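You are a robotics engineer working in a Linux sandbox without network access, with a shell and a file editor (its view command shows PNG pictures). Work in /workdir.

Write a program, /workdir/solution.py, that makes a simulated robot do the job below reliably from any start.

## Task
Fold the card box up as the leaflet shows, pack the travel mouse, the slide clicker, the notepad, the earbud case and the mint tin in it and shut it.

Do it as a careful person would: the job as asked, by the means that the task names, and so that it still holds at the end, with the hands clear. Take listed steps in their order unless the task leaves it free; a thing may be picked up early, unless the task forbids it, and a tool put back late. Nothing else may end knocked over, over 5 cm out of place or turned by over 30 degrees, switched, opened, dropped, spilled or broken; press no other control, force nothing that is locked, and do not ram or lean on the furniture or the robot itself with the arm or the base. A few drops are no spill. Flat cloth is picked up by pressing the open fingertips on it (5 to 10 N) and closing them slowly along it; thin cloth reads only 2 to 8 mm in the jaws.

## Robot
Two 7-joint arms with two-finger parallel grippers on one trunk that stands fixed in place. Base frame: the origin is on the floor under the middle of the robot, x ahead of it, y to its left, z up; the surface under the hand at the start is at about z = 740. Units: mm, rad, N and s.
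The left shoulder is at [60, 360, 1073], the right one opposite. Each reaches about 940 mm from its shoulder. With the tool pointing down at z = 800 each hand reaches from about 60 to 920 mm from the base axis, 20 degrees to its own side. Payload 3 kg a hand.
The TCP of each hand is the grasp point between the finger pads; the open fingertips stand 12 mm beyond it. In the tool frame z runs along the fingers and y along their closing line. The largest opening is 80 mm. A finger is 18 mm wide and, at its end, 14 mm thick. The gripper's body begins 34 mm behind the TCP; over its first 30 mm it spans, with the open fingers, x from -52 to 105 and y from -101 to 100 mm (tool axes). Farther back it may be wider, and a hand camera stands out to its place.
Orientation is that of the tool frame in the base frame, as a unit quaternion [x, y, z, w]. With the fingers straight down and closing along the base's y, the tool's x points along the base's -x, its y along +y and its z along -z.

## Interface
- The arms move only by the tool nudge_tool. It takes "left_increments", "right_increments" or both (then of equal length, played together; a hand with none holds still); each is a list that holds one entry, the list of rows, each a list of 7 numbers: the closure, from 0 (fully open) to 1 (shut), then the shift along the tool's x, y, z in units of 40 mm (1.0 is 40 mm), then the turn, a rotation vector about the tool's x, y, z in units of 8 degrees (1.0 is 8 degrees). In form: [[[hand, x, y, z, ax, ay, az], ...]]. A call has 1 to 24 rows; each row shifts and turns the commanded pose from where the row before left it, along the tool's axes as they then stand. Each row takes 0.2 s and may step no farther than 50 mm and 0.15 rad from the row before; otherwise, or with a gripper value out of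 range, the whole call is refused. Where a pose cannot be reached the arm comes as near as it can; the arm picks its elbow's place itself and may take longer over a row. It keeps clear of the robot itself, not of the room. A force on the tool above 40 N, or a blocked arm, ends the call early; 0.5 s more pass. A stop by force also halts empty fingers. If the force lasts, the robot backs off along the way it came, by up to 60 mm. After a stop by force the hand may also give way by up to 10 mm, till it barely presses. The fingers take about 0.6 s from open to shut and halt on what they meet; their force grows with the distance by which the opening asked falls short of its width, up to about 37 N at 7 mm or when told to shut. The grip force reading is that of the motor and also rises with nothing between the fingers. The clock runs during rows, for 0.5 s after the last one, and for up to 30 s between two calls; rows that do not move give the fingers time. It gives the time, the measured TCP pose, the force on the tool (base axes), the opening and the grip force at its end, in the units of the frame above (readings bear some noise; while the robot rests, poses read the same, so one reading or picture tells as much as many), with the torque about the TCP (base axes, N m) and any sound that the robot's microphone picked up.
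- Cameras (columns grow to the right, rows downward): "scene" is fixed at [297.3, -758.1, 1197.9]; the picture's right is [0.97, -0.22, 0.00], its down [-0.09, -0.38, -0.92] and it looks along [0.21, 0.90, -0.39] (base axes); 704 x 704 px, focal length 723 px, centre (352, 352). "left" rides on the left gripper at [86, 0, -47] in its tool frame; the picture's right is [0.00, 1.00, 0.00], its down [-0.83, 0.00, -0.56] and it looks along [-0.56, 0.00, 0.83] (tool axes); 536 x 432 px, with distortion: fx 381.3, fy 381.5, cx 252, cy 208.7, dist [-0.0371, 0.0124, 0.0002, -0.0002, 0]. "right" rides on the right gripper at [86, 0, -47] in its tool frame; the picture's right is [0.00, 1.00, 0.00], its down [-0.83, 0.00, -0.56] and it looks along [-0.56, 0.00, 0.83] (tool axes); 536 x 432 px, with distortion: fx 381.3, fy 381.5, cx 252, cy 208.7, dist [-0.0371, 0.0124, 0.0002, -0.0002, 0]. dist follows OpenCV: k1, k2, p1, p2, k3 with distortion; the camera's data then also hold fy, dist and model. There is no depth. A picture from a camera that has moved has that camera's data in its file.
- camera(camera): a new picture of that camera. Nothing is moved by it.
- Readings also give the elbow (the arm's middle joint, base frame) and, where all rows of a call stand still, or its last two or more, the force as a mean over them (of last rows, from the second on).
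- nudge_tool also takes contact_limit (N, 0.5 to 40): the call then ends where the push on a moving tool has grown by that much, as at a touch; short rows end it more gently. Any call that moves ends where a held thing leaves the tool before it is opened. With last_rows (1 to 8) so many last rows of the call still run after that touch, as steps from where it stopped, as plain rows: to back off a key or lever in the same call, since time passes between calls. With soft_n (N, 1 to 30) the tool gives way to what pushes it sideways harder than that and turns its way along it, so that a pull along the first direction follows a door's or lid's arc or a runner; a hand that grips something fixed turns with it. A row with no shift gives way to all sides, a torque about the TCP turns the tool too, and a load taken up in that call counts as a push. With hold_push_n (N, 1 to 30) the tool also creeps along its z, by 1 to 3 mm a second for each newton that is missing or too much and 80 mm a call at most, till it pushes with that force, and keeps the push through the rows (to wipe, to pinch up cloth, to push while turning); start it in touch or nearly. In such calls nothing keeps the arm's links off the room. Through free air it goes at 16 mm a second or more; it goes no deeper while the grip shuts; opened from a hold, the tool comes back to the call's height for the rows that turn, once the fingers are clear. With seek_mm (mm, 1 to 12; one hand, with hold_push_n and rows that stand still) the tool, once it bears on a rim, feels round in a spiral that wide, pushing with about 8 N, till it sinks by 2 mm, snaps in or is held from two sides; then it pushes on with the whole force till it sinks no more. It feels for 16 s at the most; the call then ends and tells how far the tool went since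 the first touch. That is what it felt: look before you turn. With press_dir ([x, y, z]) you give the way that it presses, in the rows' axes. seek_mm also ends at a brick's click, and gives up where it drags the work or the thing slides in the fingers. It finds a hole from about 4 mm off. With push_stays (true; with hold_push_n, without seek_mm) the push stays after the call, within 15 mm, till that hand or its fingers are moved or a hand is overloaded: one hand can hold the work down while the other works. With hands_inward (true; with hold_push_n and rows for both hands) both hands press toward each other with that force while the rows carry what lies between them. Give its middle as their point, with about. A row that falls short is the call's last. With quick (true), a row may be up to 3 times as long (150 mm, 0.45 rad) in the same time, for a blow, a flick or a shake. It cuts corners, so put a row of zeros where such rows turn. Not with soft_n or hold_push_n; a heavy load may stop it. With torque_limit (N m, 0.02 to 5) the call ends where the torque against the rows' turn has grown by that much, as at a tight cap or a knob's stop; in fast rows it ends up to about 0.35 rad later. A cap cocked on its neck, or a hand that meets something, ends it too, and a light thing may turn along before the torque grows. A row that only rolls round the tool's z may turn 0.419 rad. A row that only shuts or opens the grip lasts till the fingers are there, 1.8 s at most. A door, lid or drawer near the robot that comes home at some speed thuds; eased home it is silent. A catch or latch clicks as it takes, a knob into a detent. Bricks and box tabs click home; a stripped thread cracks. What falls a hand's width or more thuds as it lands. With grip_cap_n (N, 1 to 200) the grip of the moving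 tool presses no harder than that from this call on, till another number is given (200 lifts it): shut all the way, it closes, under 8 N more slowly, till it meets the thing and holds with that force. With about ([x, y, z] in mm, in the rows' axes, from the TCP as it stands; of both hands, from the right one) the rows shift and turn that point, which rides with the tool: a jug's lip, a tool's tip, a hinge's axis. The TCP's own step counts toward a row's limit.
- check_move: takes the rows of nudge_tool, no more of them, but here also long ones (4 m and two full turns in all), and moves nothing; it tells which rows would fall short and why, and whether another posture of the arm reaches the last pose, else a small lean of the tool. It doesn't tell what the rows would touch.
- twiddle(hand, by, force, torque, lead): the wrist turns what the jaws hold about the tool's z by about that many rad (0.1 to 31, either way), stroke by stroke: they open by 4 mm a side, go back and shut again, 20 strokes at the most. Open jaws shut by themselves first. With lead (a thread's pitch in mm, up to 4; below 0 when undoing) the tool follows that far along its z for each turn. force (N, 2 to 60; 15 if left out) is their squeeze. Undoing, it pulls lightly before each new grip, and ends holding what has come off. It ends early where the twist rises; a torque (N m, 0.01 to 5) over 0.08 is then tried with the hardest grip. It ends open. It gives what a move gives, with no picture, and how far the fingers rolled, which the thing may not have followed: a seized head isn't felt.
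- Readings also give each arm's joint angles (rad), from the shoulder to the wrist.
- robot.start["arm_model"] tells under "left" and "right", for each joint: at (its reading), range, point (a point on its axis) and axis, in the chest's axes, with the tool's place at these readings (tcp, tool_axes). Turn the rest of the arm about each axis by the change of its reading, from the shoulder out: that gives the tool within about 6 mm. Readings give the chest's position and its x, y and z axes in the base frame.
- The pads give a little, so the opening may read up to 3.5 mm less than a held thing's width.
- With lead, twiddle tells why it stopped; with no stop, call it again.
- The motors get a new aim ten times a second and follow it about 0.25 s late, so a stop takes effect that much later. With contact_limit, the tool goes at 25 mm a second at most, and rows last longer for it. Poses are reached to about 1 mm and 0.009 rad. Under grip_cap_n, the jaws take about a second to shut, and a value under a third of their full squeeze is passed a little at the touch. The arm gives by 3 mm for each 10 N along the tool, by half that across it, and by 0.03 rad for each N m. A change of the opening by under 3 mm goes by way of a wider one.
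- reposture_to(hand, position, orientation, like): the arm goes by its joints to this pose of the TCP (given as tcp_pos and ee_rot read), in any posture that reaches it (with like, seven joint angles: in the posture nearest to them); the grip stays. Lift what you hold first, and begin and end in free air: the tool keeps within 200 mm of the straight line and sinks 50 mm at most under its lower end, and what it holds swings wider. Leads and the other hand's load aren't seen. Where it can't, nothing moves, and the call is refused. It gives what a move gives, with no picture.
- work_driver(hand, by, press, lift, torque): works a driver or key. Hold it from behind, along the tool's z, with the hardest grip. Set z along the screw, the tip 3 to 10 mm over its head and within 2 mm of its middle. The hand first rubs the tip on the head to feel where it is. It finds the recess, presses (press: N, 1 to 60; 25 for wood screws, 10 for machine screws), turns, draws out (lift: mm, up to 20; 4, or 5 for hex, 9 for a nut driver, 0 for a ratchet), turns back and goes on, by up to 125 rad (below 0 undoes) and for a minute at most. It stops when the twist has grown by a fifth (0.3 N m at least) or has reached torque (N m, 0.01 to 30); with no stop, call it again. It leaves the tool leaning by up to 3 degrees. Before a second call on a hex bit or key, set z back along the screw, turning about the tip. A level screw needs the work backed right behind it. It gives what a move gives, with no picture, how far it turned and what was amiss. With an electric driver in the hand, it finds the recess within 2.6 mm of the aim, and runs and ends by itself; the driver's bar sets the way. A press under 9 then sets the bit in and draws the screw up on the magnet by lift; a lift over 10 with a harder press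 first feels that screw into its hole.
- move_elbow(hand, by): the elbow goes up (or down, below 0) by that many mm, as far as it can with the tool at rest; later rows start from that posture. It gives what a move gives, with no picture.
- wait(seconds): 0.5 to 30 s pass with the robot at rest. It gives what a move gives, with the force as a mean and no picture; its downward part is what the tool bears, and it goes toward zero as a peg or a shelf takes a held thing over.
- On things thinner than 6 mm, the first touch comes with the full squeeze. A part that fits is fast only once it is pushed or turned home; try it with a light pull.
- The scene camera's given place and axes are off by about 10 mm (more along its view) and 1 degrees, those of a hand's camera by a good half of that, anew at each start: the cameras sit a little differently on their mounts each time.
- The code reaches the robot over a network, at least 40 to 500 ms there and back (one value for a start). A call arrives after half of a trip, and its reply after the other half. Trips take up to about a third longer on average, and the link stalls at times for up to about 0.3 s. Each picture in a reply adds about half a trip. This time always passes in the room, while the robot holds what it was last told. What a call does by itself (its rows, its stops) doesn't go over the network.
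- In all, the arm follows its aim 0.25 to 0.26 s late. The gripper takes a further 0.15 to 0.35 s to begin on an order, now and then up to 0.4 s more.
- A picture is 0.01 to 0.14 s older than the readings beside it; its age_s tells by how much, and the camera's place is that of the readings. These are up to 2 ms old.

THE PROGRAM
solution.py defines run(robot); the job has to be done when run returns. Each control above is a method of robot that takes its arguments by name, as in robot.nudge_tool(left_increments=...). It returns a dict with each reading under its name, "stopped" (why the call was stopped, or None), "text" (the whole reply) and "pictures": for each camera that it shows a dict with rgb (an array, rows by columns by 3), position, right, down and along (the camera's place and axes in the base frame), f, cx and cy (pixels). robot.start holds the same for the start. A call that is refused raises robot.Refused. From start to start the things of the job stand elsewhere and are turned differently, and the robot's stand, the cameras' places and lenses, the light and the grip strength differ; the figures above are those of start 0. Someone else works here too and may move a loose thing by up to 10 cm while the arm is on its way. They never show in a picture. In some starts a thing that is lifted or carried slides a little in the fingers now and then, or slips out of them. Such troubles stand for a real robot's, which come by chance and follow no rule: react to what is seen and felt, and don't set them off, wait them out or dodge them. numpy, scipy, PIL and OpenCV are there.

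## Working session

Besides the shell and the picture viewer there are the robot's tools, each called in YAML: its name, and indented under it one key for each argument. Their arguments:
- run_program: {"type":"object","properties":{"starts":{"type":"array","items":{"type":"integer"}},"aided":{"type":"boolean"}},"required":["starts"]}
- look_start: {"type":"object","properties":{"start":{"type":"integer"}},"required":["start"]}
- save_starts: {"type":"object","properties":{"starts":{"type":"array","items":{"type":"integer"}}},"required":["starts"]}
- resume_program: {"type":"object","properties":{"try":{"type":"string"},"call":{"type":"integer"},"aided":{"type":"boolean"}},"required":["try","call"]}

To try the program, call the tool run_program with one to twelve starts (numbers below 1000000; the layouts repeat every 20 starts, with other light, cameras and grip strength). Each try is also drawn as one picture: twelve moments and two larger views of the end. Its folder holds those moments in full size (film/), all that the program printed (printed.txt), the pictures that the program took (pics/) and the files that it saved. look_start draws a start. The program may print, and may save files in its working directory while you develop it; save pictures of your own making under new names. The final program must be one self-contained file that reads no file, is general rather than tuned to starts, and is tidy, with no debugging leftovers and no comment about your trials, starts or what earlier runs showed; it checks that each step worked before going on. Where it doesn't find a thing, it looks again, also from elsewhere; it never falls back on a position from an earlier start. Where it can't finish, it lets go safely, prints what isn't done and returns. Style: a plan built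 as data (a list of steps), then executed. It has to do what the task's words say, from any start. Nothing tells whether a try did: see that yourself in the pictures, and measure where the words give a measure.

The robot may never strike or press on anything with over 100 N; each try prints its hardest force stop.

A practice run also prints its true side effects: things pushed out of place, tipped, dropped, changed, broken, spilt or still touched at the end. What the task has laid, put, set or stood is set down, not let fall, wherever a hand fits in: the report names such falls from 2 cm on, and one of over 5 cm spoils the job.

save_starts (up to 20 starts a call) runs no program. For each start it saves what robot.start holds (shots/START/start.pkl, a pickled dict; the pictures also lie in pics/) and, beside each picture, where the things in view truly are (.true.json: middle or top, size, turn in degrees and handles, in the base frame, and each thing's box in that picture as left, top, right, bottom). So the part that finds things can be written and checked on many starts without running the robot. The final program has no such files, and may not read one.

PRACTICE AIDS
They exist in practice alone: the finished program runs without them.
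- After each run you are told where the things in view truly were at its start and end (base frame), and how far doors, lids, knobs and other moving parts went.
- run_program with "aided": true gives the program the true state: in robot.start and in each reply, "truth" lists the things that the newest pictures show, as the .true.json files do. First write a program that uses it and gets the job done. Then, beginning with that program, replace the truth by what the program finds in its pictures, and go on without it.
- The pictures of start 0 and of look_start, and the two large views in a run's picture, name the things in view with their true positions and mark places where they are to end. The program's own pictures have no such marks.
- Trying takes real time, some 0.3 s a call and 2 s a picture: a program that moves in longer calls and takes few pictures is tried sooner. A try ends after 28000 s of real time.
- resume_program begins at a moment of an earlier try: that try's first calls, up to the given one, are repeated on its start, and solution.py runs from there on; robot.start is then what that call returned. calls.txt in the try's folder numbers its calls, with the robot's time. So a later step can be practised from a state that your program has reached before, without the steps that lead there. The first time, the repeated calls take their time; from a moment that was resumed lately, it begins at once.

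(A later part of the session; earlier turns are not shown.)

```bash
cd /workdir; cat src/e_pack.py
```

```text
# ---------------------------------------------------------------- packing

GRIP_HEIGHT = 19.5              # of the TCP over what the thing rests on
CARRY_HEIGHT = 84.0             # over the table: the thing just clears the walls
ROOM = 8.0                      # more clearance than this is no better
ALL_ROUND = vec(0, 0, 330), vec(-110, 0, 330), vec(40, -100, 330), vec(40, 100, 330)      # views of a fallen thing
INSIDE = np.array([(90, 200, 16), (-90, 200, 16), (-90, -70, 16), (90, -70, 16)])      # within the shut lid's wings and flap


def aloft(job, pose):
    return Pose(vec(*pose.p[:2], job.table + CARRY_HEIGHT), pose.R)


def footprint(solid, scale=1.0):
    """Points round the thing, level with its top."""
    face = solid.faces(solid.frame.point(1e4 * UP))[0]
    return solid.frame.point(resample(face * (scale, scale, 0), 5)[0] + solid.extent[2] * UP)


def surroundings(job, name):
    """Points on all that the hand must keep clear of when it handles this thing."""
    points = [footprint(solid, scale) for other, solid in job.things.items() if other != name for scale in (1, 0.6, 0.2)]
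    points += [footprint(roll) - UP * depth for roll in job.rolls for depth in range(0, 151, 25)]
    points.append(job.leaflet.point([LEAFLET * (u, v, u) for u, v in product(np.linspace(0, 1, 18), np.linspace(-0.5, 0.5, 24))]))
    for frame, face in zip(job.box.parts(job.box.state)[1:], job.box.faces(job.box.frame.point(25 * UP))[1:]):
        edge = frame.point(resample(face, 6)[0])
        points.append(np.c_[edge[:, :2], np.minimum(edge[:, 2], job.table + 44)])
    return np.concatenate(points)


def clearance(points, pose, blocks):
    """The least distance from the points to blocks at this pose; below 0 where they overlap."""
    local = Frame(pose.p, pose.R).local(points[np.linalg.norm(points[:, :2] - pose.p[:2], axis=1) < 140])
    beyond = np.abs(local[:, None] - blocks.mean(1)) - (blocks[:, 1] - blocks[:, 0]) / 2
    distances = np.linalg.norm(np.maximum(beyond, 0), axis=2) + np.minimum(beyond.max(2), 0)
    return min(distances.min(initial=np.inf), 2 * ROOM)


def hand_room(arm, points, pose):
    return clearance(points, pose, hand_blocks(pose.gap)) if abs(arm.twist(pose)) < 152 else -np.inf


def thing_room(points, solid, frame):
    """The clearance round the thing if it lay at this frame."""
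    x, y, _ = solid.extent / 2 - 0.15 * solid.radii
    return clearance(points, Pose(frame.origin, frame.axes), np.array([((-x, -y, -20), (x, y, 70))]))


def best_grasp(job, points, solid, frame):
    """How much clearance the best grasp on the thing at this frame has beyond the least that will do, and that grasp."""
    arm, (width, length, _), options = job.right, solid.extent, []
    spares, least = ((12, 6), -3) if job.is_in_box(frame.origin) else ((20, 10), 3)
    for heading, along, spare in product(range(90, 450, 90 if width == length else 180), (0, -0.1, 0.1), spares):
        axes = downward(heading)
        pose = frame.pose(axes[:, 0] * along * length + UP * GRIP_HEIGHT, axes, min(width + spare, OPEN))
        room = hand_room(arm, points, pose)
        options.append((min(room, ROOM) - 15 * abs(along) + spare / 10 - abs(arm.twist(pose)) / 200, room - least, pose))
    return best_of(options)[0][1:]


def best_drag(job, name):
    """Where to set the fingertips on a thing's top, and how to move them, to bring it to the freest place."""
    arm, solid, points = job.right, job.things[name], surroundings(job, name)
    frame, moves, tops = solid.frame, [], []
    for distance, bearing in product((8, 25, 45, 65, 90, 120), range(0, 360, 20)):
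        move = distance * vec(cosd(bearing), sind(bearing))
        path = [Frame(frame.origin + move * share, frame.axes) for share in (0.2, 0.4, 0.6, 0.8, 1)]
        passage = min(thing_room(points, solid, on_way) for on_way in path)
        if passage > min(thing_room(points, solid, frame), 0) - 2 and job.edge.local(path[-1].origin)[0] > 50:
            room = best_grasp(job, points, solid, path[-1])[0]
            moves.append((min(room, ROOM + 1) + min(passage, ROOM) - distance / 30, move))
    for (x, y), heading, lean in product(((0, 0), (0, -0.15), (0, 0.15), (0, -0.3), (0, 0.3), (-0.22, 0), (0.22, 0)),
                                         range(0, 360, 15), (DRAG_LEAN, -DRAG_LEAN, -22, 30)):
        top = frame.pose(solid.extent * (x, y, 1) + EDGE_TIP * UP, downward(heading) @ rot(EY, lean), 0)
        room, cost = hand_room(arm, points, top), 20 * np.hypot(x, y) + abs(lean) / 5 + abs(arm.twist(top)) / 100
        if room > 0:
            tops.append((min(room, ROOM) - cost, cost, top))
    options = []
    for (merit, move), (_, cost, top) in product(best_of(moves, 8), best_of(tops, 40)):
        room = min(hand_room(arm, points, top._replace(p=top.p + move * share)) for share in (0, 0.3, 0.6, 1))
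        if room > 0:
            options.append((merit + min(room, ROOM) - cost, top, move))
    if not options:
        raise Hitch(f'the hand cannot get at the {name}')
    return best_of(options)[0][1:]


def draw_clear(job, name):
    """Slide a thing that the jaws cannot get round to a freer place."""
    arm, solid = job.right, job.things[name]
    top, move = best_drag(job, name)
    arm.travel(top._replace(p=top.p + 15 * UP))
    if not arm.shift(-20 * UP, step=2, contact_limit=3):
        raise Hitch(f'the fingertips have not met the {name}')
    arm.press(6, 3)
    arm.shift(move, step=8, rest=1)
    arm.shift(50 * UP)
    solid.state[:2] += move[:2]


def see_thing(job, name, view):
    """Find the thing in this view, at or near the place where it was; tell whether it is there."""
    solid = job.things[name]
    before = solid.state.copy()
    for widely in (False, True):
        if widely and solid.spot(view, [before], 120, job.is_free) < 0.6:
            break
        solid.state[3:] = job.table + CARD * job.is_in_box(solid.frame.origin), 0, 0
        if solid.settle(view) > 0.5:
            return True
        solid.state = before.copy()
    solid.state = before
    return False


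def pick_up(job, name):
    """Hover over the thing, make sure of its place, grip it and lift it; returns the grasp in the thing's frame."""
    arm, solid = job.right, job.things[name]
    for _ in range(6):
        room, grasp = best_grasp(job, surroundings(job, name), solid, solid.frame)
        if room < 0:
            draw_clear(job, name)
            continue
        planned = solid.frame
        arm.travel(aloft(job, grasp)._replace(gap=grasp.gap))
        if not see_thing(job, name, job.view(arm)):
            raise Hitch(f'the {name} is not seen under the hand')
        if np.abs(planned.local(solid.frame.point(solid.points)) - solid.points).max() < 6:
            break
    else:
        raise Hitch(f'the {name} was not within the grasp')
    hold = planned.local_pose(grasp)
    grasp = solid.frame.pose(*hold[:2], grasp.gap)
    arm.go(grasp._replace(p=grasp.p + 35 * UP), rest=1)
    if arm.go(grasp, step=5, contact_limit=5) and arm.pos[2] > grasp.p[2] + 3:
        raise Hitch(f'the hand has met something on its way to the {name}')
    arm.grip(0, grip_cap_n=20)
    check_grip(job, name)
    take(job, name, aloft(job, arm.aim), step=15)
    return hold


def check_grip(job, name):
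    if not -7 < job.right.gap - THINGS[name].extent[0] < 3:
        job.things[name].state[:2] = job.right.pos[:2]
        raise Hitch(f'the {name} is not in the jaws')


def take(job, name, *way, **options):
    """Move the hand that holds the thing, and stop if it slips out."""
    if job.right.go(*way, laden=True, **options) or job.right.gap < 12:
        job.things[name].state[:2] = job.right.pos[:2]
        raise Hitch(f'the {name} has slipped from the jaws')


def best_spot(job, name, hold, place, heading, push):
    """The hand's pose that sets the thing down at or near its place in the box, with the most room to spare."""
    solid, points, options = job.things[name], surroundings(job, name), []
    bounds = np.concatenate([points, job.box.frame.point(resample(INSIDE, 6)[0])])
    for flip, x, y in product((0, 180), range(-9, 10, 3), range(-9, 10, 3)):
        frame = Frame(*job.box.frame.pose(vec(*place, CARD) + (x, y, 0), downward(heading + flip) @ hold.R.T)[:2])
        pose = frame.pose(*hold[:2], solid.extent[0] + 5)
        pushed = Frame(frame.origin + job.box.frame.axes @ vec(*push) * 0.8, frame.axes)
        room = min(hand_room(job.right, points, pose) + 3, thing_room(bounds, solid, frame), thing_room(bounds, solid, pushed), ROOM - 2)
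        options.append((room - np.hypot(x, y) / 5 - abs(job.right.twist(pose) - job.right.twist(job.right.aim)) / 200, pose))
    return best_of(options)[0][1]


def carry_low(job, name, goal):
    """Take the held thing to a pose at the same height, turning it where there is room; else go over the top."""
    arm, points = job.right, surroundings(job, name)
    start = arm.aim
    h0, h1 = arm.heading(start), arm.heading(goal)
    for window in ((0, 0.8), (0.35, 0.8), (0.6, 0.8)):
        way = [Pose(start.p + (goal.p - start.p) * u, downward(np.interp(u, window, (h0, h1)))) for u in np.linspace(0, 1, 21)[1:]]
        rooms = [clearance(points, pose, hand_blocks(arm.gap)) for pose in (start, *way)]
        if min(rooms) >= min(rooms[0] - 1, ROOM):
            break
    else:
        way = arm.route(goal, HIGH)
    take(job, name, *way)


def lower(arm, pose):
    """Lower the held thing till it bears; tell whether the hand came down to about this pose."""
    if not arm.go(Pose(pose.p + 18 * UP, pose.R), step=6, contact_limit=5):
        arm.go(Pose(pose.p - 4 * UP, pose.R), step=3, contact_limit=3)
    return arm.pos[2] < pose.p[2] + 14


def leave(arm, gap):
    arm.grip(gap, rest=1, grip_cap_n=200)
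    arm.shift(65 * UP, step=15)


def is_tumbled(job, name):
    """Look at a thing from all round; tell whether it is tilted or lies on something."""
    solid = job.things[name]
    solid.state[3] = job.table
    views = [job.view_down(vec(*solid.state[:2], job.table) + offset) for offset in ALL_ROUND]
    return solid.spot_tumbled(views, 150, job.is_free) > 0.6 and (solid.tilt > 10 or solid.state[3] > job.table + 12)


def tumbled_grasp(job, name):
    """The clearance of the best grasp across a level axis of a tumbled thing, and that grasp."""
    solid, options = job.things[name], [(-np.inf, -np.inf, None)]
    body, (width, length, normal) = solid.frame.point(solid.points), solid.frame.axes.T
    points, lowest = surroundings(job, name), max(job.table + GRIP_HEIGHT, body[:, 2].max() - 26)
    for (across, along), flip in product(((width, length), (length, width)), (1, -1)):
        axes = tool(-UP, flip * np.cross(across, UP))
        gap = np.ptp(body @ axes[:, 1]) + 12
        if gap < OPEN + 4 and abs(across[2]) < 0.55:
            for shift, aside in product((0, -10, 10, -20, 20), (0, -4, 4)):
                place = body.mean(0) + along * shift + normal * aside
                rise = max(lowest - place[2], 0)
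                pose = Pose(place + UP * rise, axes, min(gap, OPEN))
                room = hand_room(job.right, points, pose)
                cost = (abs(shift) + abs(aside) + 2 * rise) / 6 + abs(job.right.twist(pose)) / 200
                options.append((min(room, 5) - cost, room, pose))
    return best_of(options)[0][1:]


def free_pose(job, name):
    """The hand's pose that lays the thing, as it is held, flattest on a free part of the table."""
    arm, points = job.right, surroundings(job, name)
    normal = arm.aim.R.T @ job.things[name].frame.axes[:, 2]
    lean = max(range(-30, 31, 10), key=lambda lean: abs((rot(EY, lean) @ normal)[2]))
    options = []
    for X, Y, heading in product(range(-40, 201, 30), range(-400, -140, 30), range(0, 360, 30)):
        pose = Pose(job.box.frame.point([X, Y, 30]), downward(heading) @ rot(EY, lean), OPEN)
        if job.is_free(pose.p[:2]) and job.edge.local(pose.p)[0] > 70:
            space = min(np.linalg.norm(points[:, :2] - pose.p[:2], axis=1).min(), 90)
            cost = np.linalg.norm(pose.p - arm.pos) / 30 + abs(arm.twist(pose) - arm.twist(arm.aim)) / 50
            options.append((space / 2 + min(hand_room(arm, points, pose), ROOM) - cost, pose))
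    return best_of(options)[0][1]


def lift_out(job, name, grasp):
    """Take a tumbled thing as it lies, and set it down on the table."""
    arm, height = job.right, job.table + CARRY_HEIGHT + 35
    arm.travel(grasp._replace(p=vec(*grasp.p[:2], height)))
    arm.go(grasp, step=5, contact_limit=5)
    arm.grip(0, grip_cap_n=20)
    pose = free_pose(job, name)
    take(job, name, Pose(vec(*grasp.p[:2], height), grasp.R), step=15)
    carry_low(job, name, Pose(vec(*pose.p[:2], height), pose.R))
    take(job, name, Pose(vec(*pose.p[:2], height - 35), pose.R))
    job.things[name].state[:2] = arm.pos[:2]
    arm.shift(UP * (job.table + GRIP_HEIGHT - arm.pos[2]), step=5, contact_limit=4)
    arm.shift(2 * UP)
    leave(arm, min(arm.gap + 20, OPEN))


def topple(job, name):
    """Draw a thing off what it leans on, or tip it over, with the fingertips on its top."""
    arm, solid, points = job.right, job.things[name], surroundings(job, name)
    body = solid.frame.point(solid.points)
    crest = body[body[:, 2] > body[:, 2].max() - 4].mean(0)
    downhill, options = solid.frame.axes[:, 2] * (1, 1, 0), []
    for bearing, heading, ahead in product(range(0, 360, 30), range(0, 360, 30), (0, 5, 10)):
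        way = vec(cosd(bearing), sind(bearing))
        top = Pose(crest + way * ahead + UP * TIP, downward(heading), 0)
        room = min(hand_room(arm, points, top._replace(p=top.p + (way - UP / 3) * distance)) for distance in (0, 25, 50))
        space = min(np.linalg.norm((points - crest - way * distance)[:, :2], axis=1).min() for distance in (35, 55))
        merit = 2 * min(room, 4) + min(space, 35) / 2 + 20 * abs(way @ downhill) - ahead / 3 - abs(arm.twist(top)) / 100
        options.append((merit, top, way))
    _, top, way = best_of(options)[0]
    arm.travel(top._replace(p=top.p + 20 * UP))
    arm.shift(UP * (job.table + GRIP_HEIGHT - arm.pos[2]), step=3, contact_limit=3)
    arm.shift(way * 50, step=3, hold_push_n=6)
    arm.sync()
    arm.shift(UP * 65, step=15)
    solid.state[:2] += way[:2] * 25


def lay_flat(job, name):
    """Bring a thing that has slipped from the jaws to lie flat again."""
    for _ in range(4):
        if not is_tumbled(job, name):
            return
        room, grasp = tumbled_grasp(job, name)
        if room > 0:
            lift_out(job, name, grasp)
        else:
            topple(job, name)
    raise Hitch(f'the {name} does not lie flat')


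def look_into_box(job):
    view = job.see_box(arm=job.right)
    return [name for name in job.things if job.is_in_box(job.things[name].frame.origin) and see_thing(job, name, view)]


def push_along(job, name, goal):
    """Push a thing over the floor of the box to this place, with the fingertips."""
    arm, solid, frame = job.right, job.things[name], job.box.frame
    start = frame.local(solid.frame.origin)
    axis = np.argmax(np.abs(goal - start[:2]))
    way = np.eye(3)[axis] * np.sign(goal[axis] - start[axis])
    behind = start + way * (np.min((frame.local(footprint(solid)) - start) @ way) - FINGER) + UP * GRIP_HEIGHT
    points = surroundings(job, name)
    poses = [frame.pose(behind - 6 * way + aside * np.cross(UP, way), downward(90 * axis), 6) for aside in (0, -4, 4, -8, 8)]
    pose = max(poses, key=lambda pose: min(hand_room(arm, points, pose), 4))
    arm.travel(pose._replace(p=pose.p + 45 * UP))
    if arm.go(pose, step=5, contact_limit=4):
        raise Hitch(f'the fingertips do not fit in beside the {name}')
    arm.shift(frame.axes @ way * (6 + abs(goal[axis] - start[axis])), step=4, contact_limit=6)
    arm.shift(-4 * frame.axes @ way)
    arm.shift(65 * UP, step=15)
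    solid.state[:2] = frame.point(start + way * abs(goal[axis] - start[axis]))[:2]


def pack(job, name, place, heading, push=(0, 0)):
    """Set a thing down at a place in the box, with the hand at that heading, and push it on to make room for the next."""
    arm = job.right
    job.park(job.left)
    if job.hitches:
        look_into_box(job)
        lay_flat(job, name)
    job.see_things(name)
    hold = pick_up(job, name)
    solid = job.things[name]
    origin = solid.frame.pose(*hold[:2], solid.extent[0] + 10)
    pose = best_spot(job, name, hold, place, heading, push)
    carry_low(job, name, aloft(job, pose))
    check_grip(job, name)
    if not lower(arm, pose):
        take(job, name, aloft(job, pose), step=15)
        carry_low(job, name, aloft(job, origin))
        lower(arm, origin)
        leave(arm, origin.gap)
        raise Hitch(f'the {name} does not go down into its place')
    check_grip(job, name)
    leave(arm, pose.gap)
    turned = pose.R @ hold.R.T
    solid.state[:] = *(pose.p - turned @ hold.p)[:2], np.degrees(np.arctan2(turned[1, 0], turned[0, 0])), job.table + CARD, 0, 0
    if name not in look_into_box(job):
        raise Hitch(f'the {name} is not seen in the box')
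    if np.abs(job.box.frame.local(solid.frame.origin)[:2] - place).max() > 14:
        raise Hitch(f'the {name} is not in its place')
    if any(push):
        push_along(job, name, np.add(place, push))
        if name not in look_into_box(job):
            raise Hitch(f'the {name} is not seen in the box')
    X, Y, _ = job.box.frame.local(footprint(solid)).T
    if np.abs(X).max() > INSIDE[0, 0] or Y.min() < INSIDE[2, 1]:
        raise Hitch(f'the {name} lies in the way of the lid')
    job.packed.append(name)
```

```bash
cd /workdir; cat src/c_job.py src/f_plan.py
```

```text
# ---------------------------------------------------------------- the job

Thing = namedtuple('Thing', 'colour extent radii')      # it is gripped across its first extent
THINGS = {
    'travel mouse': Thing('blue', (54, 89, 28), (25, 36, 14)),
    'slide clicker': Thing('black', (32, 100, 18), (5, 5, 5)),
    'notepad': Thing('yellow', (50, 50, 20), (1, 1, 1)),
    'earbud case': Thing('white', (44, 56, 22), (8, 8, 8)),
    'mint tin': Thing('green', (60, 42, 19), (4, 4, 4)),
}
ROLL = (52, 52, 164), (26, 26, 2)
STAGES = {                      # folds that move together, and the angles at which they may be found
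    ('front wall', 'wall top', 'inner wall'): [(0, 0, 0), (0, 10, 35), (50, 11, 33), (66, 23, 93), (90, 90, 90)],
    ('back wall', 'lid', 'lid flap'): [(0, 0, 50), (42, 0, 50), (52, 54, 25), (52, 52, 48), (90, 80, 90), (90, 90, 90)],
}
OVERHEAD = (vec(-25, 0, 370), 0, 30), (vec(0, 120, 400), -90, 20), (vec(-40, 40, 470), 0, 30)     # views of the box
FROM_BEHIND = vec(20, 300, 250), -90, -20
PARKED = {'left': vec(420, 520, 1010), 'right': vec(400, -270, 1020)}


class Job:
    """The arms, and what is known of the table and of all that is on it."""

    def __init__(self, robot):
        self.rig = Rig(robot)
        self.left, self.right = self.rig.left, self.rig.right
        self.lenses = {'left': Lens(), 'right': Lens()}
        self.table = 740.0
        self.box = self.edge = self.leaflet = None
        self.things, self.rolls, self.packed = {}, [], []
        self.blank_views, self.blank_place = [], None
        self.hitches = 0                # in the present step

    def other(self, arm):
        return self.left if arm is self.right else self.right

    def park(self, arm):
        parked = Pose(PARKED[arm.side], downward(0), OPEN)
        if np.linalg.norm(arm.pos - parked.p) > 20:
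            try:
                arm.travel(parked)
            except OutOfReach:                          # the other arm is in the way
                arm.shift(vec(10, 70 * arm.sign, 20))
                arm.travel(parked)

    def view(self, arm):
        hand, other_hand = (Pose(a.pos, a.ori, a.gap) for a in (arm, self.other(arm)))
        return View(arm.picture(), self.lenses[arm.side], hand, other_hand)

    def view_from(self, arm, eye, heading=0, tilt=34):
        """A view from `eye`, or from as near to it as the arm comes."""
        with suppress(OutOfReach):
            arm.travel(viewpoint(eye, heading, tilt)._replace(gap=OPEN))
        return self.view(arm)

    def view_down(self, eye):
        """The right hand's view down from `eye`; beyond easy reach, a slanting view from nearer by."""
        out = self.right.shoulder[0] + np.sqrt(max(560 ** 2 - (eye[1] - self.right.shoulder[1]) ** 2, 300 ** 2))
        beyond = max(eye[0] - out, 0)
        return self.view_from(self.right, eye - beyond * EX, 0, 34 - np.degrees(np.arctan2(beyond, eye[2] - self.table)))

    def fit_box(self, view, panel=None):
        """Fit the box to a view, with the fold of the named panel left open; tell whether it was found."""
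        box = self.box
        folds = next((group for group in STAGES if panel in group[:2]), (panel,) * bool(panel))
        angles = [FOLD[name] for name in folds]
        spread = np.r_[15, 15, 5, 0, np.full(len(FOLD), 2.0)]
        believed = box.state.copy()
        for widely in (False, True):
            start = box.search(view, 150, np.arange(-40, 41, 4.0), 5.0)[0][1] if widely else believed
            fits = []
            for k, stage in enumerate([believed[angles]] + STAGES.get(folds, [0, 50, 88] * len(folds))):
                box.state = start.copy()
                box.state[angles] = stage
                spread[angles] = 2 if panel == 'lid' and min(stage) > 85 else 25       # a shut lid has no outline of its own
                fit = box.fit([view], spread)
                if fit.share > 0.7 and np.all(fit.doubt[:3] < (1, 1, 0.5)):
                    fits.append((fit.share + 0.03 * (k == 0), box.state))
            box.state = max(fits, key=lambda pair: pair[0], default=(0, believed.copy()))[1]
            if fits:
                if box['front wall'] > 82:              # it stands so only when the inner wall has locked it
                    box['wall top'] = box['inner wall'] = 90
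                return True
        return False

    def see_box(self, panel=None, arm=None):
        """Look at the box and measure a panel's fold, if need be from several places; returns the view."""
        arm, ear = arm or self.left, 'ear' in (panel or '').split()
        self.park(self.other(arm))
        middle = self.box.frame.point([0, 60, 0])
        for offset, heading, tilt in OVERHEAD:
            if arm is self.right:
                offset = offset * (1, -1, 1) - 50 * EY
            view = self.view_from(arm, middle + offset, heading * arm.sign, tilt)
            if self.fit_box(view, None if ear else panel):
                if ear:
                    self.box[panel] = self.box.ear_angle(view, panel)
                elif panel == 'lid' and self.box[panel] > 68:        # its last degrees show only in a low view
                    self.box[panel] = self.box.lid_angle(self.view_from(arm, middle + FROM_BEHIND[0], *FROM_BEHIND[1:]))
                return view
        raise Hitch('the box is not where or as it should be')

    def is_in_box(self, place):
        return bool(np.all(np.abs(self.box.frame.local(place)[:2]) < (92, 78)))

    def loose_things(self):
        return {name: solid for name, solid in self.things.items() if name not in self.packed}

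    def is_free(self, place):
        """Whether a thing could lie at this place: on the table, and not in a roll or on the leaflet."""
        depth, along, _ = self.leaflet.local(vec(*place))
        return (self.edge.local(vec(*place))[0] > 0 and (depth < 0 or abs(along) > LEAFLET[1] / 2)
                and all(np.linalg.norm(place - roll.state[:2]) > 38 for roll in self.rolls))

    def see_things(self, wanted=None):
        """Find the things that are still to be packed, or at least a wanted one; a doubtful find is looked at from above."""
        best = {name: 0.4 for name in THINGS if name not in self.packed}
        eyes = [self.edge.point(place) for place in ((200, -150, 400), (200, -330, 400), (310, -230, 380), (110, -230, 380),
                                                     (370, -100, 380), (200, -30, 460))]
        if wanted:
            eyes = [self.things[wanted].frame.origin + 380 * UP, *eyes, self.box.frame.point(380 * UP)]
        while eyes and min(best.values()) < 0.8:
            eye = eyes.pop(0)
            view = self.view_down(eye)
            for name in best:
                solid = Solid(*THINGS[name], self.table)
                share = solid.spot(view, [eye], 270, self.is_free)
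                if share > best[name] + 0.03:
                    best[name] = share
                    if share > 0.7:
                        self.things.setdefault(name, solid).state = solid.state
                    if share < 0.8 and np.linalg.norm(solid.state[:2] - eye[:2]) > 50:
                        eyes.insert(0, solid.frame.origin + 380 * UP)
        missing = [name for name in best if best[name] <= 0.7 and wanted in (name, None)]
        if missing:
            raise Hitch('not found: ' + ', '.join(missing))

    def free_from(self):
        """The y beyond which no loose thing lies."""
        return max((solid.frame.point(solid.points)[:, 1].max() for solid in self.loose_things().values()), default=0.0)

    def station(self, out, clear, least_x=0.0):
        """A place for the box (x, y, yaw): that far from the table's edge, and `clear` beyond the loose things."""
        x, y, _ = self.edge.point([out, self.free_from() + clear, 0])
        return vec(max(x, least_x), y, np.degrees(np.arctan2(self.edge.axes[1, 0], self.edge.axes[0, 0])))

    def is_at(self, station, within=6.0):
        return np.all(np.abs(self.box.state[:3] - station) < (within, 3 * within, 3))


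def find_rolls(job):
    """The rolls that stand in a row beside the things; the black one, which shows poorly, is between the others."""
    blue, black, green = (Solid(colour, *ROLL, job.table) for colour in ('blue', 'black', 'green'))
    tiles = [job.edge.point([out, y, 0]) for out in range(60, 400, 80) for y in range(-540, -190, 80)]
    for y in (-330, -430, -240):
        view = job.view_from(job.right, job.edge.point([200, y, 460]))
        found = [roll for roll in (blue, green) if roll.spot(view, tiles, 42) > 0.5]
        if len(found) == 2:
            black.state = (blue.state + green.state) / 2
            return [blue, black, green]
    return found


def survey(job):
    """Find the table's edge, the blank, the leaflet and the rolls, and learn how the cameras sit."""
    right_view = job.view_from(job.right, vec(440, -170, 1200))
    for eye in (vec(440, 250, 1200), vec(520, 150, 1250), vec(420, 380, 1200)):
        left_view = job.view_from(job.left, eye)
        job.box = Box(eye[0] + 50, eye[1] - 50, job.table)
        merit, job.box.state = job.box.search(left_view, 250, np.arange(-60, 61, 4.0), 5.0)[0]
        if merit > 1.0:
            break
    else:
        raise Hitch('the blank was not found')
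    job.park(job.right)
    middle = job.box.frame.point([0, 60, 0])
    left_views = [job.view_from(job.left, middle + offset, heading, tilt) for offset, heading, tilt in (
        (vec(-20, -90, 320), 65, 15), (vec(-150, 30, 250), 0, 5), (vec(0, 130, 320), -90, 15))]
    job.park(job.left)
    right_views = [job.view_from(job.right, middle + offset, heading, tilt) for offset, heading, tilt in (
        (vec(70, -220, 270), 160, 10), (vec(0, -260, 300), 90, 12), (vec(0, -420, 270), 90, 0), (vec(-130, -200, 270), 15, 5))]
    job.blank_views = [left_view, *left_views, *right_views, right_view]
    spread = np.r_[20, 20, 5, 4, np.zeros(len(FOLD))]
    if job.box.fit(job.blank_views, spread, (30, 20, 12, 8, 5, 4, 3, 3), calibrate=True).share < 0.75:
        raise Hitch('the blank was not made out')
    job.table, job.blank_place = job.box.state[3], job.box.state[:3].copy()
    job.edge = find_table_edge([left_view, right_view], job.table)
    job.leaflet = find_leaflet([left_view, right_view, *left_views], job.table, job.edge.origin[0] + 270)
    job.rolls = find_rolls(job)
    job.see_things()


# ---------------------------------------------------------------- the plan

# A step is done when its action has run and its panel, if it names one, is seen folded beyond the least angle.
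Step = namedtuple('Step', 'title action arguments panel least', defaults=((), None, None))
LID, FRONT, WALL_TOP = (245,), (-165,), (-78.5, 52.5, 24)       # where a hand holds the box down
TRIES = 7

PLAN = [
    Step('look over the table', survey),
    Step('raise the near side', lift_near_side, (), 'near side', 30),
    Step('set the near side square', set_square, ('near side', 'right', LID), 'near side', 79),
    Step('raise the far side', lift_far_side, (), 'far side', 30),
    Step('set the far side square', set_square, ('far side', 'left', FRONT), 'far side', 79),
    Step('turn the far back ear in', turn_ear, ('far back ear', 'left', FRONT), 'far back ear', 70),
    Step('turn the far front ear in', turn_ear, ('far front ear', 'right', LID), 'far front ear', 70),
    Step('turn the near front ear in', turn_ear, ('near front ear', 'right', LID), 'near front ear', 70),
    Step('turn the near back ear in', turn_ear, ('near back ear', 'left', FRONT), 'near back ear', 70),
    Step('raise the front wall', lift_front, (), 'front wall', 30),
    Step('roll the inner wall in', roll_front, (), 'front wall', 82),
    Step('raise the far wing', lift_lid_flap, ('far wing',), 'far wing', 30),
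    Step('set the far wing square', set_square, ('far wing', 'left', WALL_TOP), 'far wing', 88),
    Step('raise the near wing', lift_lid_flap, ('near wing',), 'near wing', 30),
    Step('set the near wing square', set_square, ('near wing', 'left', WALL_TOP), 'near wing', 88),
    Step('raise the flap of the lid', lift_lid_flap, ('lid flap',), 'lid flap', 30),
    Step('raise the back wall', lift_back, (), 'back wall', 25),
    Step('pack the travel mouse', pack, ('travel mouse', (-35, -16), 90, (-22, 0))),
    Step('pack the slide clicker', pack, ('slide clicker', (-22, 56), 0, (-9, 0))),
    Step('pack the notepad', pack, ('notepad', (57, 0), 0, (0, 49))),
    Step('pack the earbud case', pack, ('earbud case', (55, -19), 0)),
    Step('pack the mint tin', pack, ('mint tin', (-1, -11), 0)),
    Step('shut the lid', shut_lid, (), 'lid', 74),
    Step('press the lid and the front home', press_shut, (), 'lid', 85),
]


def clear_hands(job):
    """Set down whatever a hand holds, open it and take it away."""
    job.rig.wait(1)
    for arm in (job.right, job.left):
        arm.sync()
        if arm.aim.gap == 0 and arm.gap > 1.2:
            with suppress(Hitch):
                arm.shift(UP * min(job.table + GRIP_HEIGHT - 4 - arm.pos[2], 0), step=4, contact_limit=4)
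            with suppress(Hitch):
                arm.grip(min(arm.gap + (8 if arm.gap > 20 else 30), OPEN), rest=1, grip_cap_n=200)
    for arm in (job.right, job.left):
        if arm.pos[2] < HIGH - 20:
            with suppress(Hitch):
                arm.shift(-arm.aim.R[:, 2] * 50, step=10)
    for arm in (job.right, job.left):
        with suppress(Hitch):
            job.park(arm)


def attempt(job, step):
    """Carry out a step and check it; raises Hitch if it has not worked."""
    step.action(job, *step.arguments)
    if step.panel:
        job.see_box(step.panel)
        if job.box[step.panel] < step.least:
            raise Hitch(f'the {step.panel} stands at only {job.box[step.panel]:.0f} degrees')


def step_after_hitch(job, index):
    """Let go, see how things stand, and tell with which step to go on."""
    clear_hands(job)
    step = PLAN[index]
    if index == 0:
        return index
    job.see_box(step.panel)
    for k, other in enumerate(PLAN[:index + 1]):
        if step.panel and other.panel == step.panel and job.box[step.panel] < other.least:
            return k
    return index + (step.panel is not None)


def execute(job, index=0):
    """Work through the plan; returns the steps that are not done."""
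    hitches, failed = [0] * len(PLAN), False
    while index < len(PLAN) and hitches[index] < TRIES:
        try:
            if failed:
                index, failed = step_after_hitch(job, index), False
            else:
                job.hitches = hitches[index]
                attempt(job, PLAN[index])
                index += 1
        except Exception as hitch:
            print(f'{PLAN[index].title}: {hitch}')
            hitches[index] += 1
            failed = True
    return PLAN[index:]


def run(robot):
    job = Job(robot)
    undone = execute(job)
    clear_hands(job)
    print('Not done: ' + '; '.join(step.title for step in undone) if undone else 'The box is packed and shut.')
```

```bash
cd /workdir; cat src/a_base.py
```

```text
"""Fold the card box as its leaflet shows, pack five things in it and shut it.

Lengths are in mm and angles in degrees. The box frame has its origin on the table under the
middle of the box's floor, with Y toward the lid and X away from the robot.
"""
import re
from collections import namedtuple
from contextlib import contextmanager, suppress
from itertools import product

import cv2
import numpy as np
from scipy.spatial.transform import Rotation

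EX, EY, UP = np.eye(3)
TIP = 12.2                      # the fingertips stand this far beyond the TCP
FINGER = 8.5                    # half of a fingertip's width
CARD = 3.0
OPEN = 80.0
LOW = 830.0                     # a hand at this height clears the walls of the box
HIGH = 945.0                    # and at this one the rolls and the half-open lid
LENS = np.array([86.0, 0.0, -47.0])
DRAG_LEAN = 14.0                # fingertips that drag something lean so far, since flat ones judder
EDGE_TIP = 13.9                 # their lowest edge is then this far under the TCP

Pose = namedtuple('Pose', 'p R gap', defaults=(None,))


class Hitch(Exception):
    """A step has not gone as planned."""


class OutOfReach(Hitch):
    """An arm has fallen short of a pose."""


# ---------------------------------------------------------------- geometry

def sind(a):
    return np.sin(np.radians(a))


def cosd(a):
    return np.cos(np.radians(a))


def vec(x, y, z=0.0):
    return np.array([x, y, z], float)


def unit(v):
    return np.asarray(v, float) / np.linalg.norm(v)


def wrap(angle, period=360.0):
    return (angle + period / 2) % period - period / 2


def best_of(options, count=1):
    """The best few options; each begins with its merit."""
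    return sorted(options, key=lambda option: -option[0])[:count]


def rot(axis, angle):
    return Rotation.from_rotvec(unit(axis) * np.radians(angle)).as_matrix()


def rotvec(R):
    return Rotation.from_matrix(R).as_rotvec()


def from_rotvec(v):
    return Rotation.from_rotvec(v).as_matrix()


def tool(along, camera_side):
    """Tool axes with the fingers pointing `along` and the camera toward `camera_side`."""
    z = unit(along)
    x = unit(camera_side - z * (camera_side @ z))
    return np.column_stack([x, np.cross(z, x), z])


def downward(heading):
    """Fingers straight down; at heading 0 the camera is toward -x, at 90 toward -y."""
    return rot(UP, heading) @ tool(-UP, -EX)


def viewpoint(eye, heading, tilt):
    """The pose that puts the hand's camera at `eye`; at a tilt of 34 it looks straight down."""
    R = downward(heading) @ rot(EY, tilt)
    return Pose(eye - R @ LENS, R)


def hand_blocks(gap):
    """Blocks that enclose the fingers, the gripper, its camera and the wrist: low and high corners in the tool frame."""
    half = gap / 2
    return np.array([((-9, half, -10), (9, half + 18, TIP)), ((-9, -half - 18, -10), (9, -half, TIP)),
                     ((-11, -half - 27, -34), (11, half + 27, -10)), ((-32, -102, -105), (32, 102, -34)),
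                     ((-52, -30, -125), (108, 30, -34)), ((-46, -46, -260), (46, 46, -105))])


class Frame:
    """A place and three axes in the base frame."""

    def __init__(self, origin, axes):
        self.origin, self.axes = origin, axes

    def point(self, p):
        return self.origin + np.asarray(p, float) @ self.axes.T

    def local(self, p):
        return (p - self.origin) @ self.axes

    def pose(self, p, R, gap=None):
        return Pose(self.point(p), self.axes @ R, gap)

    def local_pose(self, pose):
        return Pose(self.local(pose.p), self.axes.T @ pose.R)

    def tipped(self, axis, pivot, angle):
        Q = rot(axis, angle)
        return Frame(self.point(pivot - Q @ pivot), self.axes @ Q)


# ---------------------------------------------------------------- arms

class Rig:
    """The robot and its newest readings."""

    def __init__(self, robot):
        self.robot, self.last, self.sounds = robot, robot.start, []
        self.left, self.right = Arm(self, 'left'), Arm(self, 'right')

    def call(self, control, **arguments):
        try:
            reply = getattr(self.robot, control)(**arguments)
        except self.robot.Refused as refusal:
            raise Hitch(f'{control} was refused: {refusal}') from None
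        self.last = {**self.last, **reply}
        self.sounds += re.findall(r'heard: (.*)', reply['text'])
        return reply

    def wait(self, seconds):
        self.call('wait', seconds=seconds)

    def play(self, ways, step=45.0, turn=8.0, rest=0, resumes=4, laden=False, **options):
        """Take each arm through its poses, all in time; tell whether a touch, or the loss of its load, ended the move."""
        tracks = {arm: [] for arm in ways}
        for poses in zip(*ways.values()):
            starts = [track[-1] if track else arm.aim for arm, track in tracks.items()]
            spins = [rotvec(a.R.T @ b.R) for a, b in zip(starts, poses)]
            count = int(np.ceil(max(max(1, np.linalg.norm(b.p - a.p) / step, np.degrees(np.linalg.norm(spin)) / turn)
                                    for a, b, spin in zip(starts, poses, spins))))
            for track, a, b, spin in zip(tracks.values(), starts, poses, spins):
                track += [Pose(a.p + (b.p - a.p) * u, a.R @ from_rotvec(spin * u), a.gap if b.gap is None else b.gap)
                          for u in np.arange(1, count + 1) / count]
        for track in tracks.values():
            track += [track[-1]] * rest
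        for first in range(0, len(track), 24):
            parts = {arm: track[first:first + 24] for arm, track in tracks.items()}
            pushes = {arm: arm.force[2] for arm in (self.left, self.right) if arm not in ways}
            reply = self.call('nudge_tool', **options,
                              **{arm.side + '_increments': [arm.rows(part)] for arm, part in parts.items()})
            for arm, part in parts.items():
                arm.aim = part[-1]
            stopped, short = reply['stopped'], re.search(r'out of reach.*?row (\d+)', reply['text'])
            if not stopped and not short:
                continue
            idle = pushes if stopped else {}
            for arm in (*ways, *idle):
                arm.sync()
            if stopped and 'left the tool' in stopped:
                if laden:
                    return True
            elif stopped and not any(f'{arm.side} hand' in stopped for arm in idle):
                if 'contact_limit' in options:
                    return True
                raise Hitch(stopped)
            row = first + int((re.search(r'row (\d+)', stopped) if stopped else short).group(1))
            if not resumes or row >= len(track) and not stopped:
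                if max(np.linalg.norm(arm.pos - track[-1].p) for arm, track in tracks.items()) > 4:
                    raise OutOfReach('a pose is out of reach')
                return False
            for arm, push in idle.items():          # a stop takes the push off a hand that holds the work down
                if push > 6:
                    arm.press(min(push, 24), 12)
            remainder = {arm: track[min(row, len(track) - 1):] for arm, track in tracks.items()}
            return self.play(remainder, step, turn, 0, resumes - 1, laden, **options)
        return False


class Arm:
    """One arm: its readings, the pose it was last given, and its moves."""

    def __init__(self, rig, side):
        self.rig, self.side = rig, side
        self.sign = 1 if side == 'left' else -1
        self.shoulder = vec(60, 360 * self.sign)
        self.aim = Pose(self.pos, self.ori, OPEN)

    def reading(self, name):
        return np.array(self.rig.last[f'{self.side}_{name}'], float)

    pos = property(lambda self: self.reading('tcp_pos'))
    ori = property(lambda self: Rotation.from_quat(self.reading('ee_rot')).as_matrix())
    gap = property(lambda self: float(self.reading('finger_gap')))
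    force = property(lambda self: self.reading('ft_force'))

    def sync(self):
        self.aim = Pose(self.pos, self.ori, self.aim.gap)

    def rows(self, track):
        rows, a = [], self.aim
        for b in track:
            row = [1 - b.gap / OPEN, *(a.R.T @ (b.p - a.p) / 40), *(np.degrees(rotvec(a.R.T @ b.R)) / 8)]
            rows.append([float(v) for v in row])
            a = b
        return rows

    def go(self, *way, **options):
        return self.rig.play({self: way}, **options)

    def shift(self, by, **options):
        return self.go(Pose(self.aim.p + by, self.aim.R), **options)

    def grip(self, gap, **options):
        self.go(self.aim._replace(gap=gap), **options)

    def middle_heading(self, place):
        """The heading at which the wrist is in the middle of its range; it turns about 160 either way."""
        reach = place - self.shoulder
        return np.degrees(np.arctan2(reach[1], reach[0])) - 45 * self.sign

    def twist(self, pose):
        """How far the wrist is turned from the middle of its range at this pose."""
        x, y, _ = pose.R.T @ (unit((pose.p - self.shoulder) * (1, 1, 0)) - UP)
        return wrap(np.degrees(np.arctan2(-y, -x)) + 45 * self.sign)

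    def heading(self, pose):
        """The hand's heading, counted the way round that the wrist can turn."""
        heading = np.degrees(np.arctan2(-pose.R[0, 1] - pose.R[1, 0], pose.R[1, 1] - pose.R[0, 0]))
        near = self.middle_heading(pose.p) + self.twist(pose)
        return near + wrap(heading - near)

    def route(self, goal, height):
        """Up to `height`, across, and down to the goal."""
        here = self.aim
        start = vec(*here.p[:2], max(here.p[2], height))
        end = vec(*goal.p[:2], max(goal.p[2], height))
        h0, h1 = self.heading(here), self.heading(goal)
        lean0, lean1 = rotvec(downward(h0).T @ here.R), rotvec(downward(h1).T @ goal.R)
        way = [Pose(start, here.R)] if start[2] - here.p[2] > 3 else []
        way += [Pose(start + (end - start) * u, downward(h0 + (h1 - h0) * u) @ from_rotvec(lean0 + (lean1 - lean0) * u), goal.gap)
                for u in np.linspace(0, 1, int(abs(h1 - h0) / 30) + 2)[1:]]
        return way + [goal] * bool(end[2] - goal.p[2] > 1)

    def travel(self, goal, height=HIGH):
        self.sync()
        if goal.p[2] > HIGH and abs(self.reading('joint angles')[4]) > 2.2:         # the wrist has flipped over
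            with suppress(OutOfReach):
                self.shift(UP * max(LOW + 50 - self.pos[2], 0), resumes=0)
            self.reposture(goal)
        self.go(*self.route(goal, height))
        self.sync()
        if goal.p[2] > HIGH and np.any(np.abs(self.reading('joint angles')[[2, 4]]) > (0.25, 1.5)):
            self.reposture(goal)

    def reposture(self, pose, swung=False):
        """Go to a pose with the elbow, which wanders as the hand turns, over the line from the shoulder to the hand.

        With the elbow `swung` inward instead, the hand can come nearer to the shoulder.
        """
        x, y, _ = pose.p - self.shoulder
        like = np.array([-self.sign * np.arctan2(y, x), 0.2, 0, 2.1, 0, 0.9, np.radians(self.sign * self.twist(pose) - 45)])
        like += swung * np.array([-1.3, -0.7, 1.4, 0.3, 0.5, 0.2, -0.4])
        with suppress(Hitch):
            self.rig.call('reposture_to', hand=self.side, position=pose.p.tolist(),
                          orientation=Rotation.from_matrix(pose.R).as_quat().tolist(), like=like.tolist())
        self.sync()

    def press(self, force, depth):
        """Push down with about that force, going no more than `depth` lower."""
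        floor = self.aim.p[2] - depth
        while (missing := force - np.linalg.norm(self.force)) > 2 and self.aim.p[2] > floor:
            self.shift(-UP * np.clip(missing / 4.5, 1, 5), step=2, rest=3)

    def picture(self):
        return self.rig.call('camera', camera=self.side)['pictures'][self.side]
```

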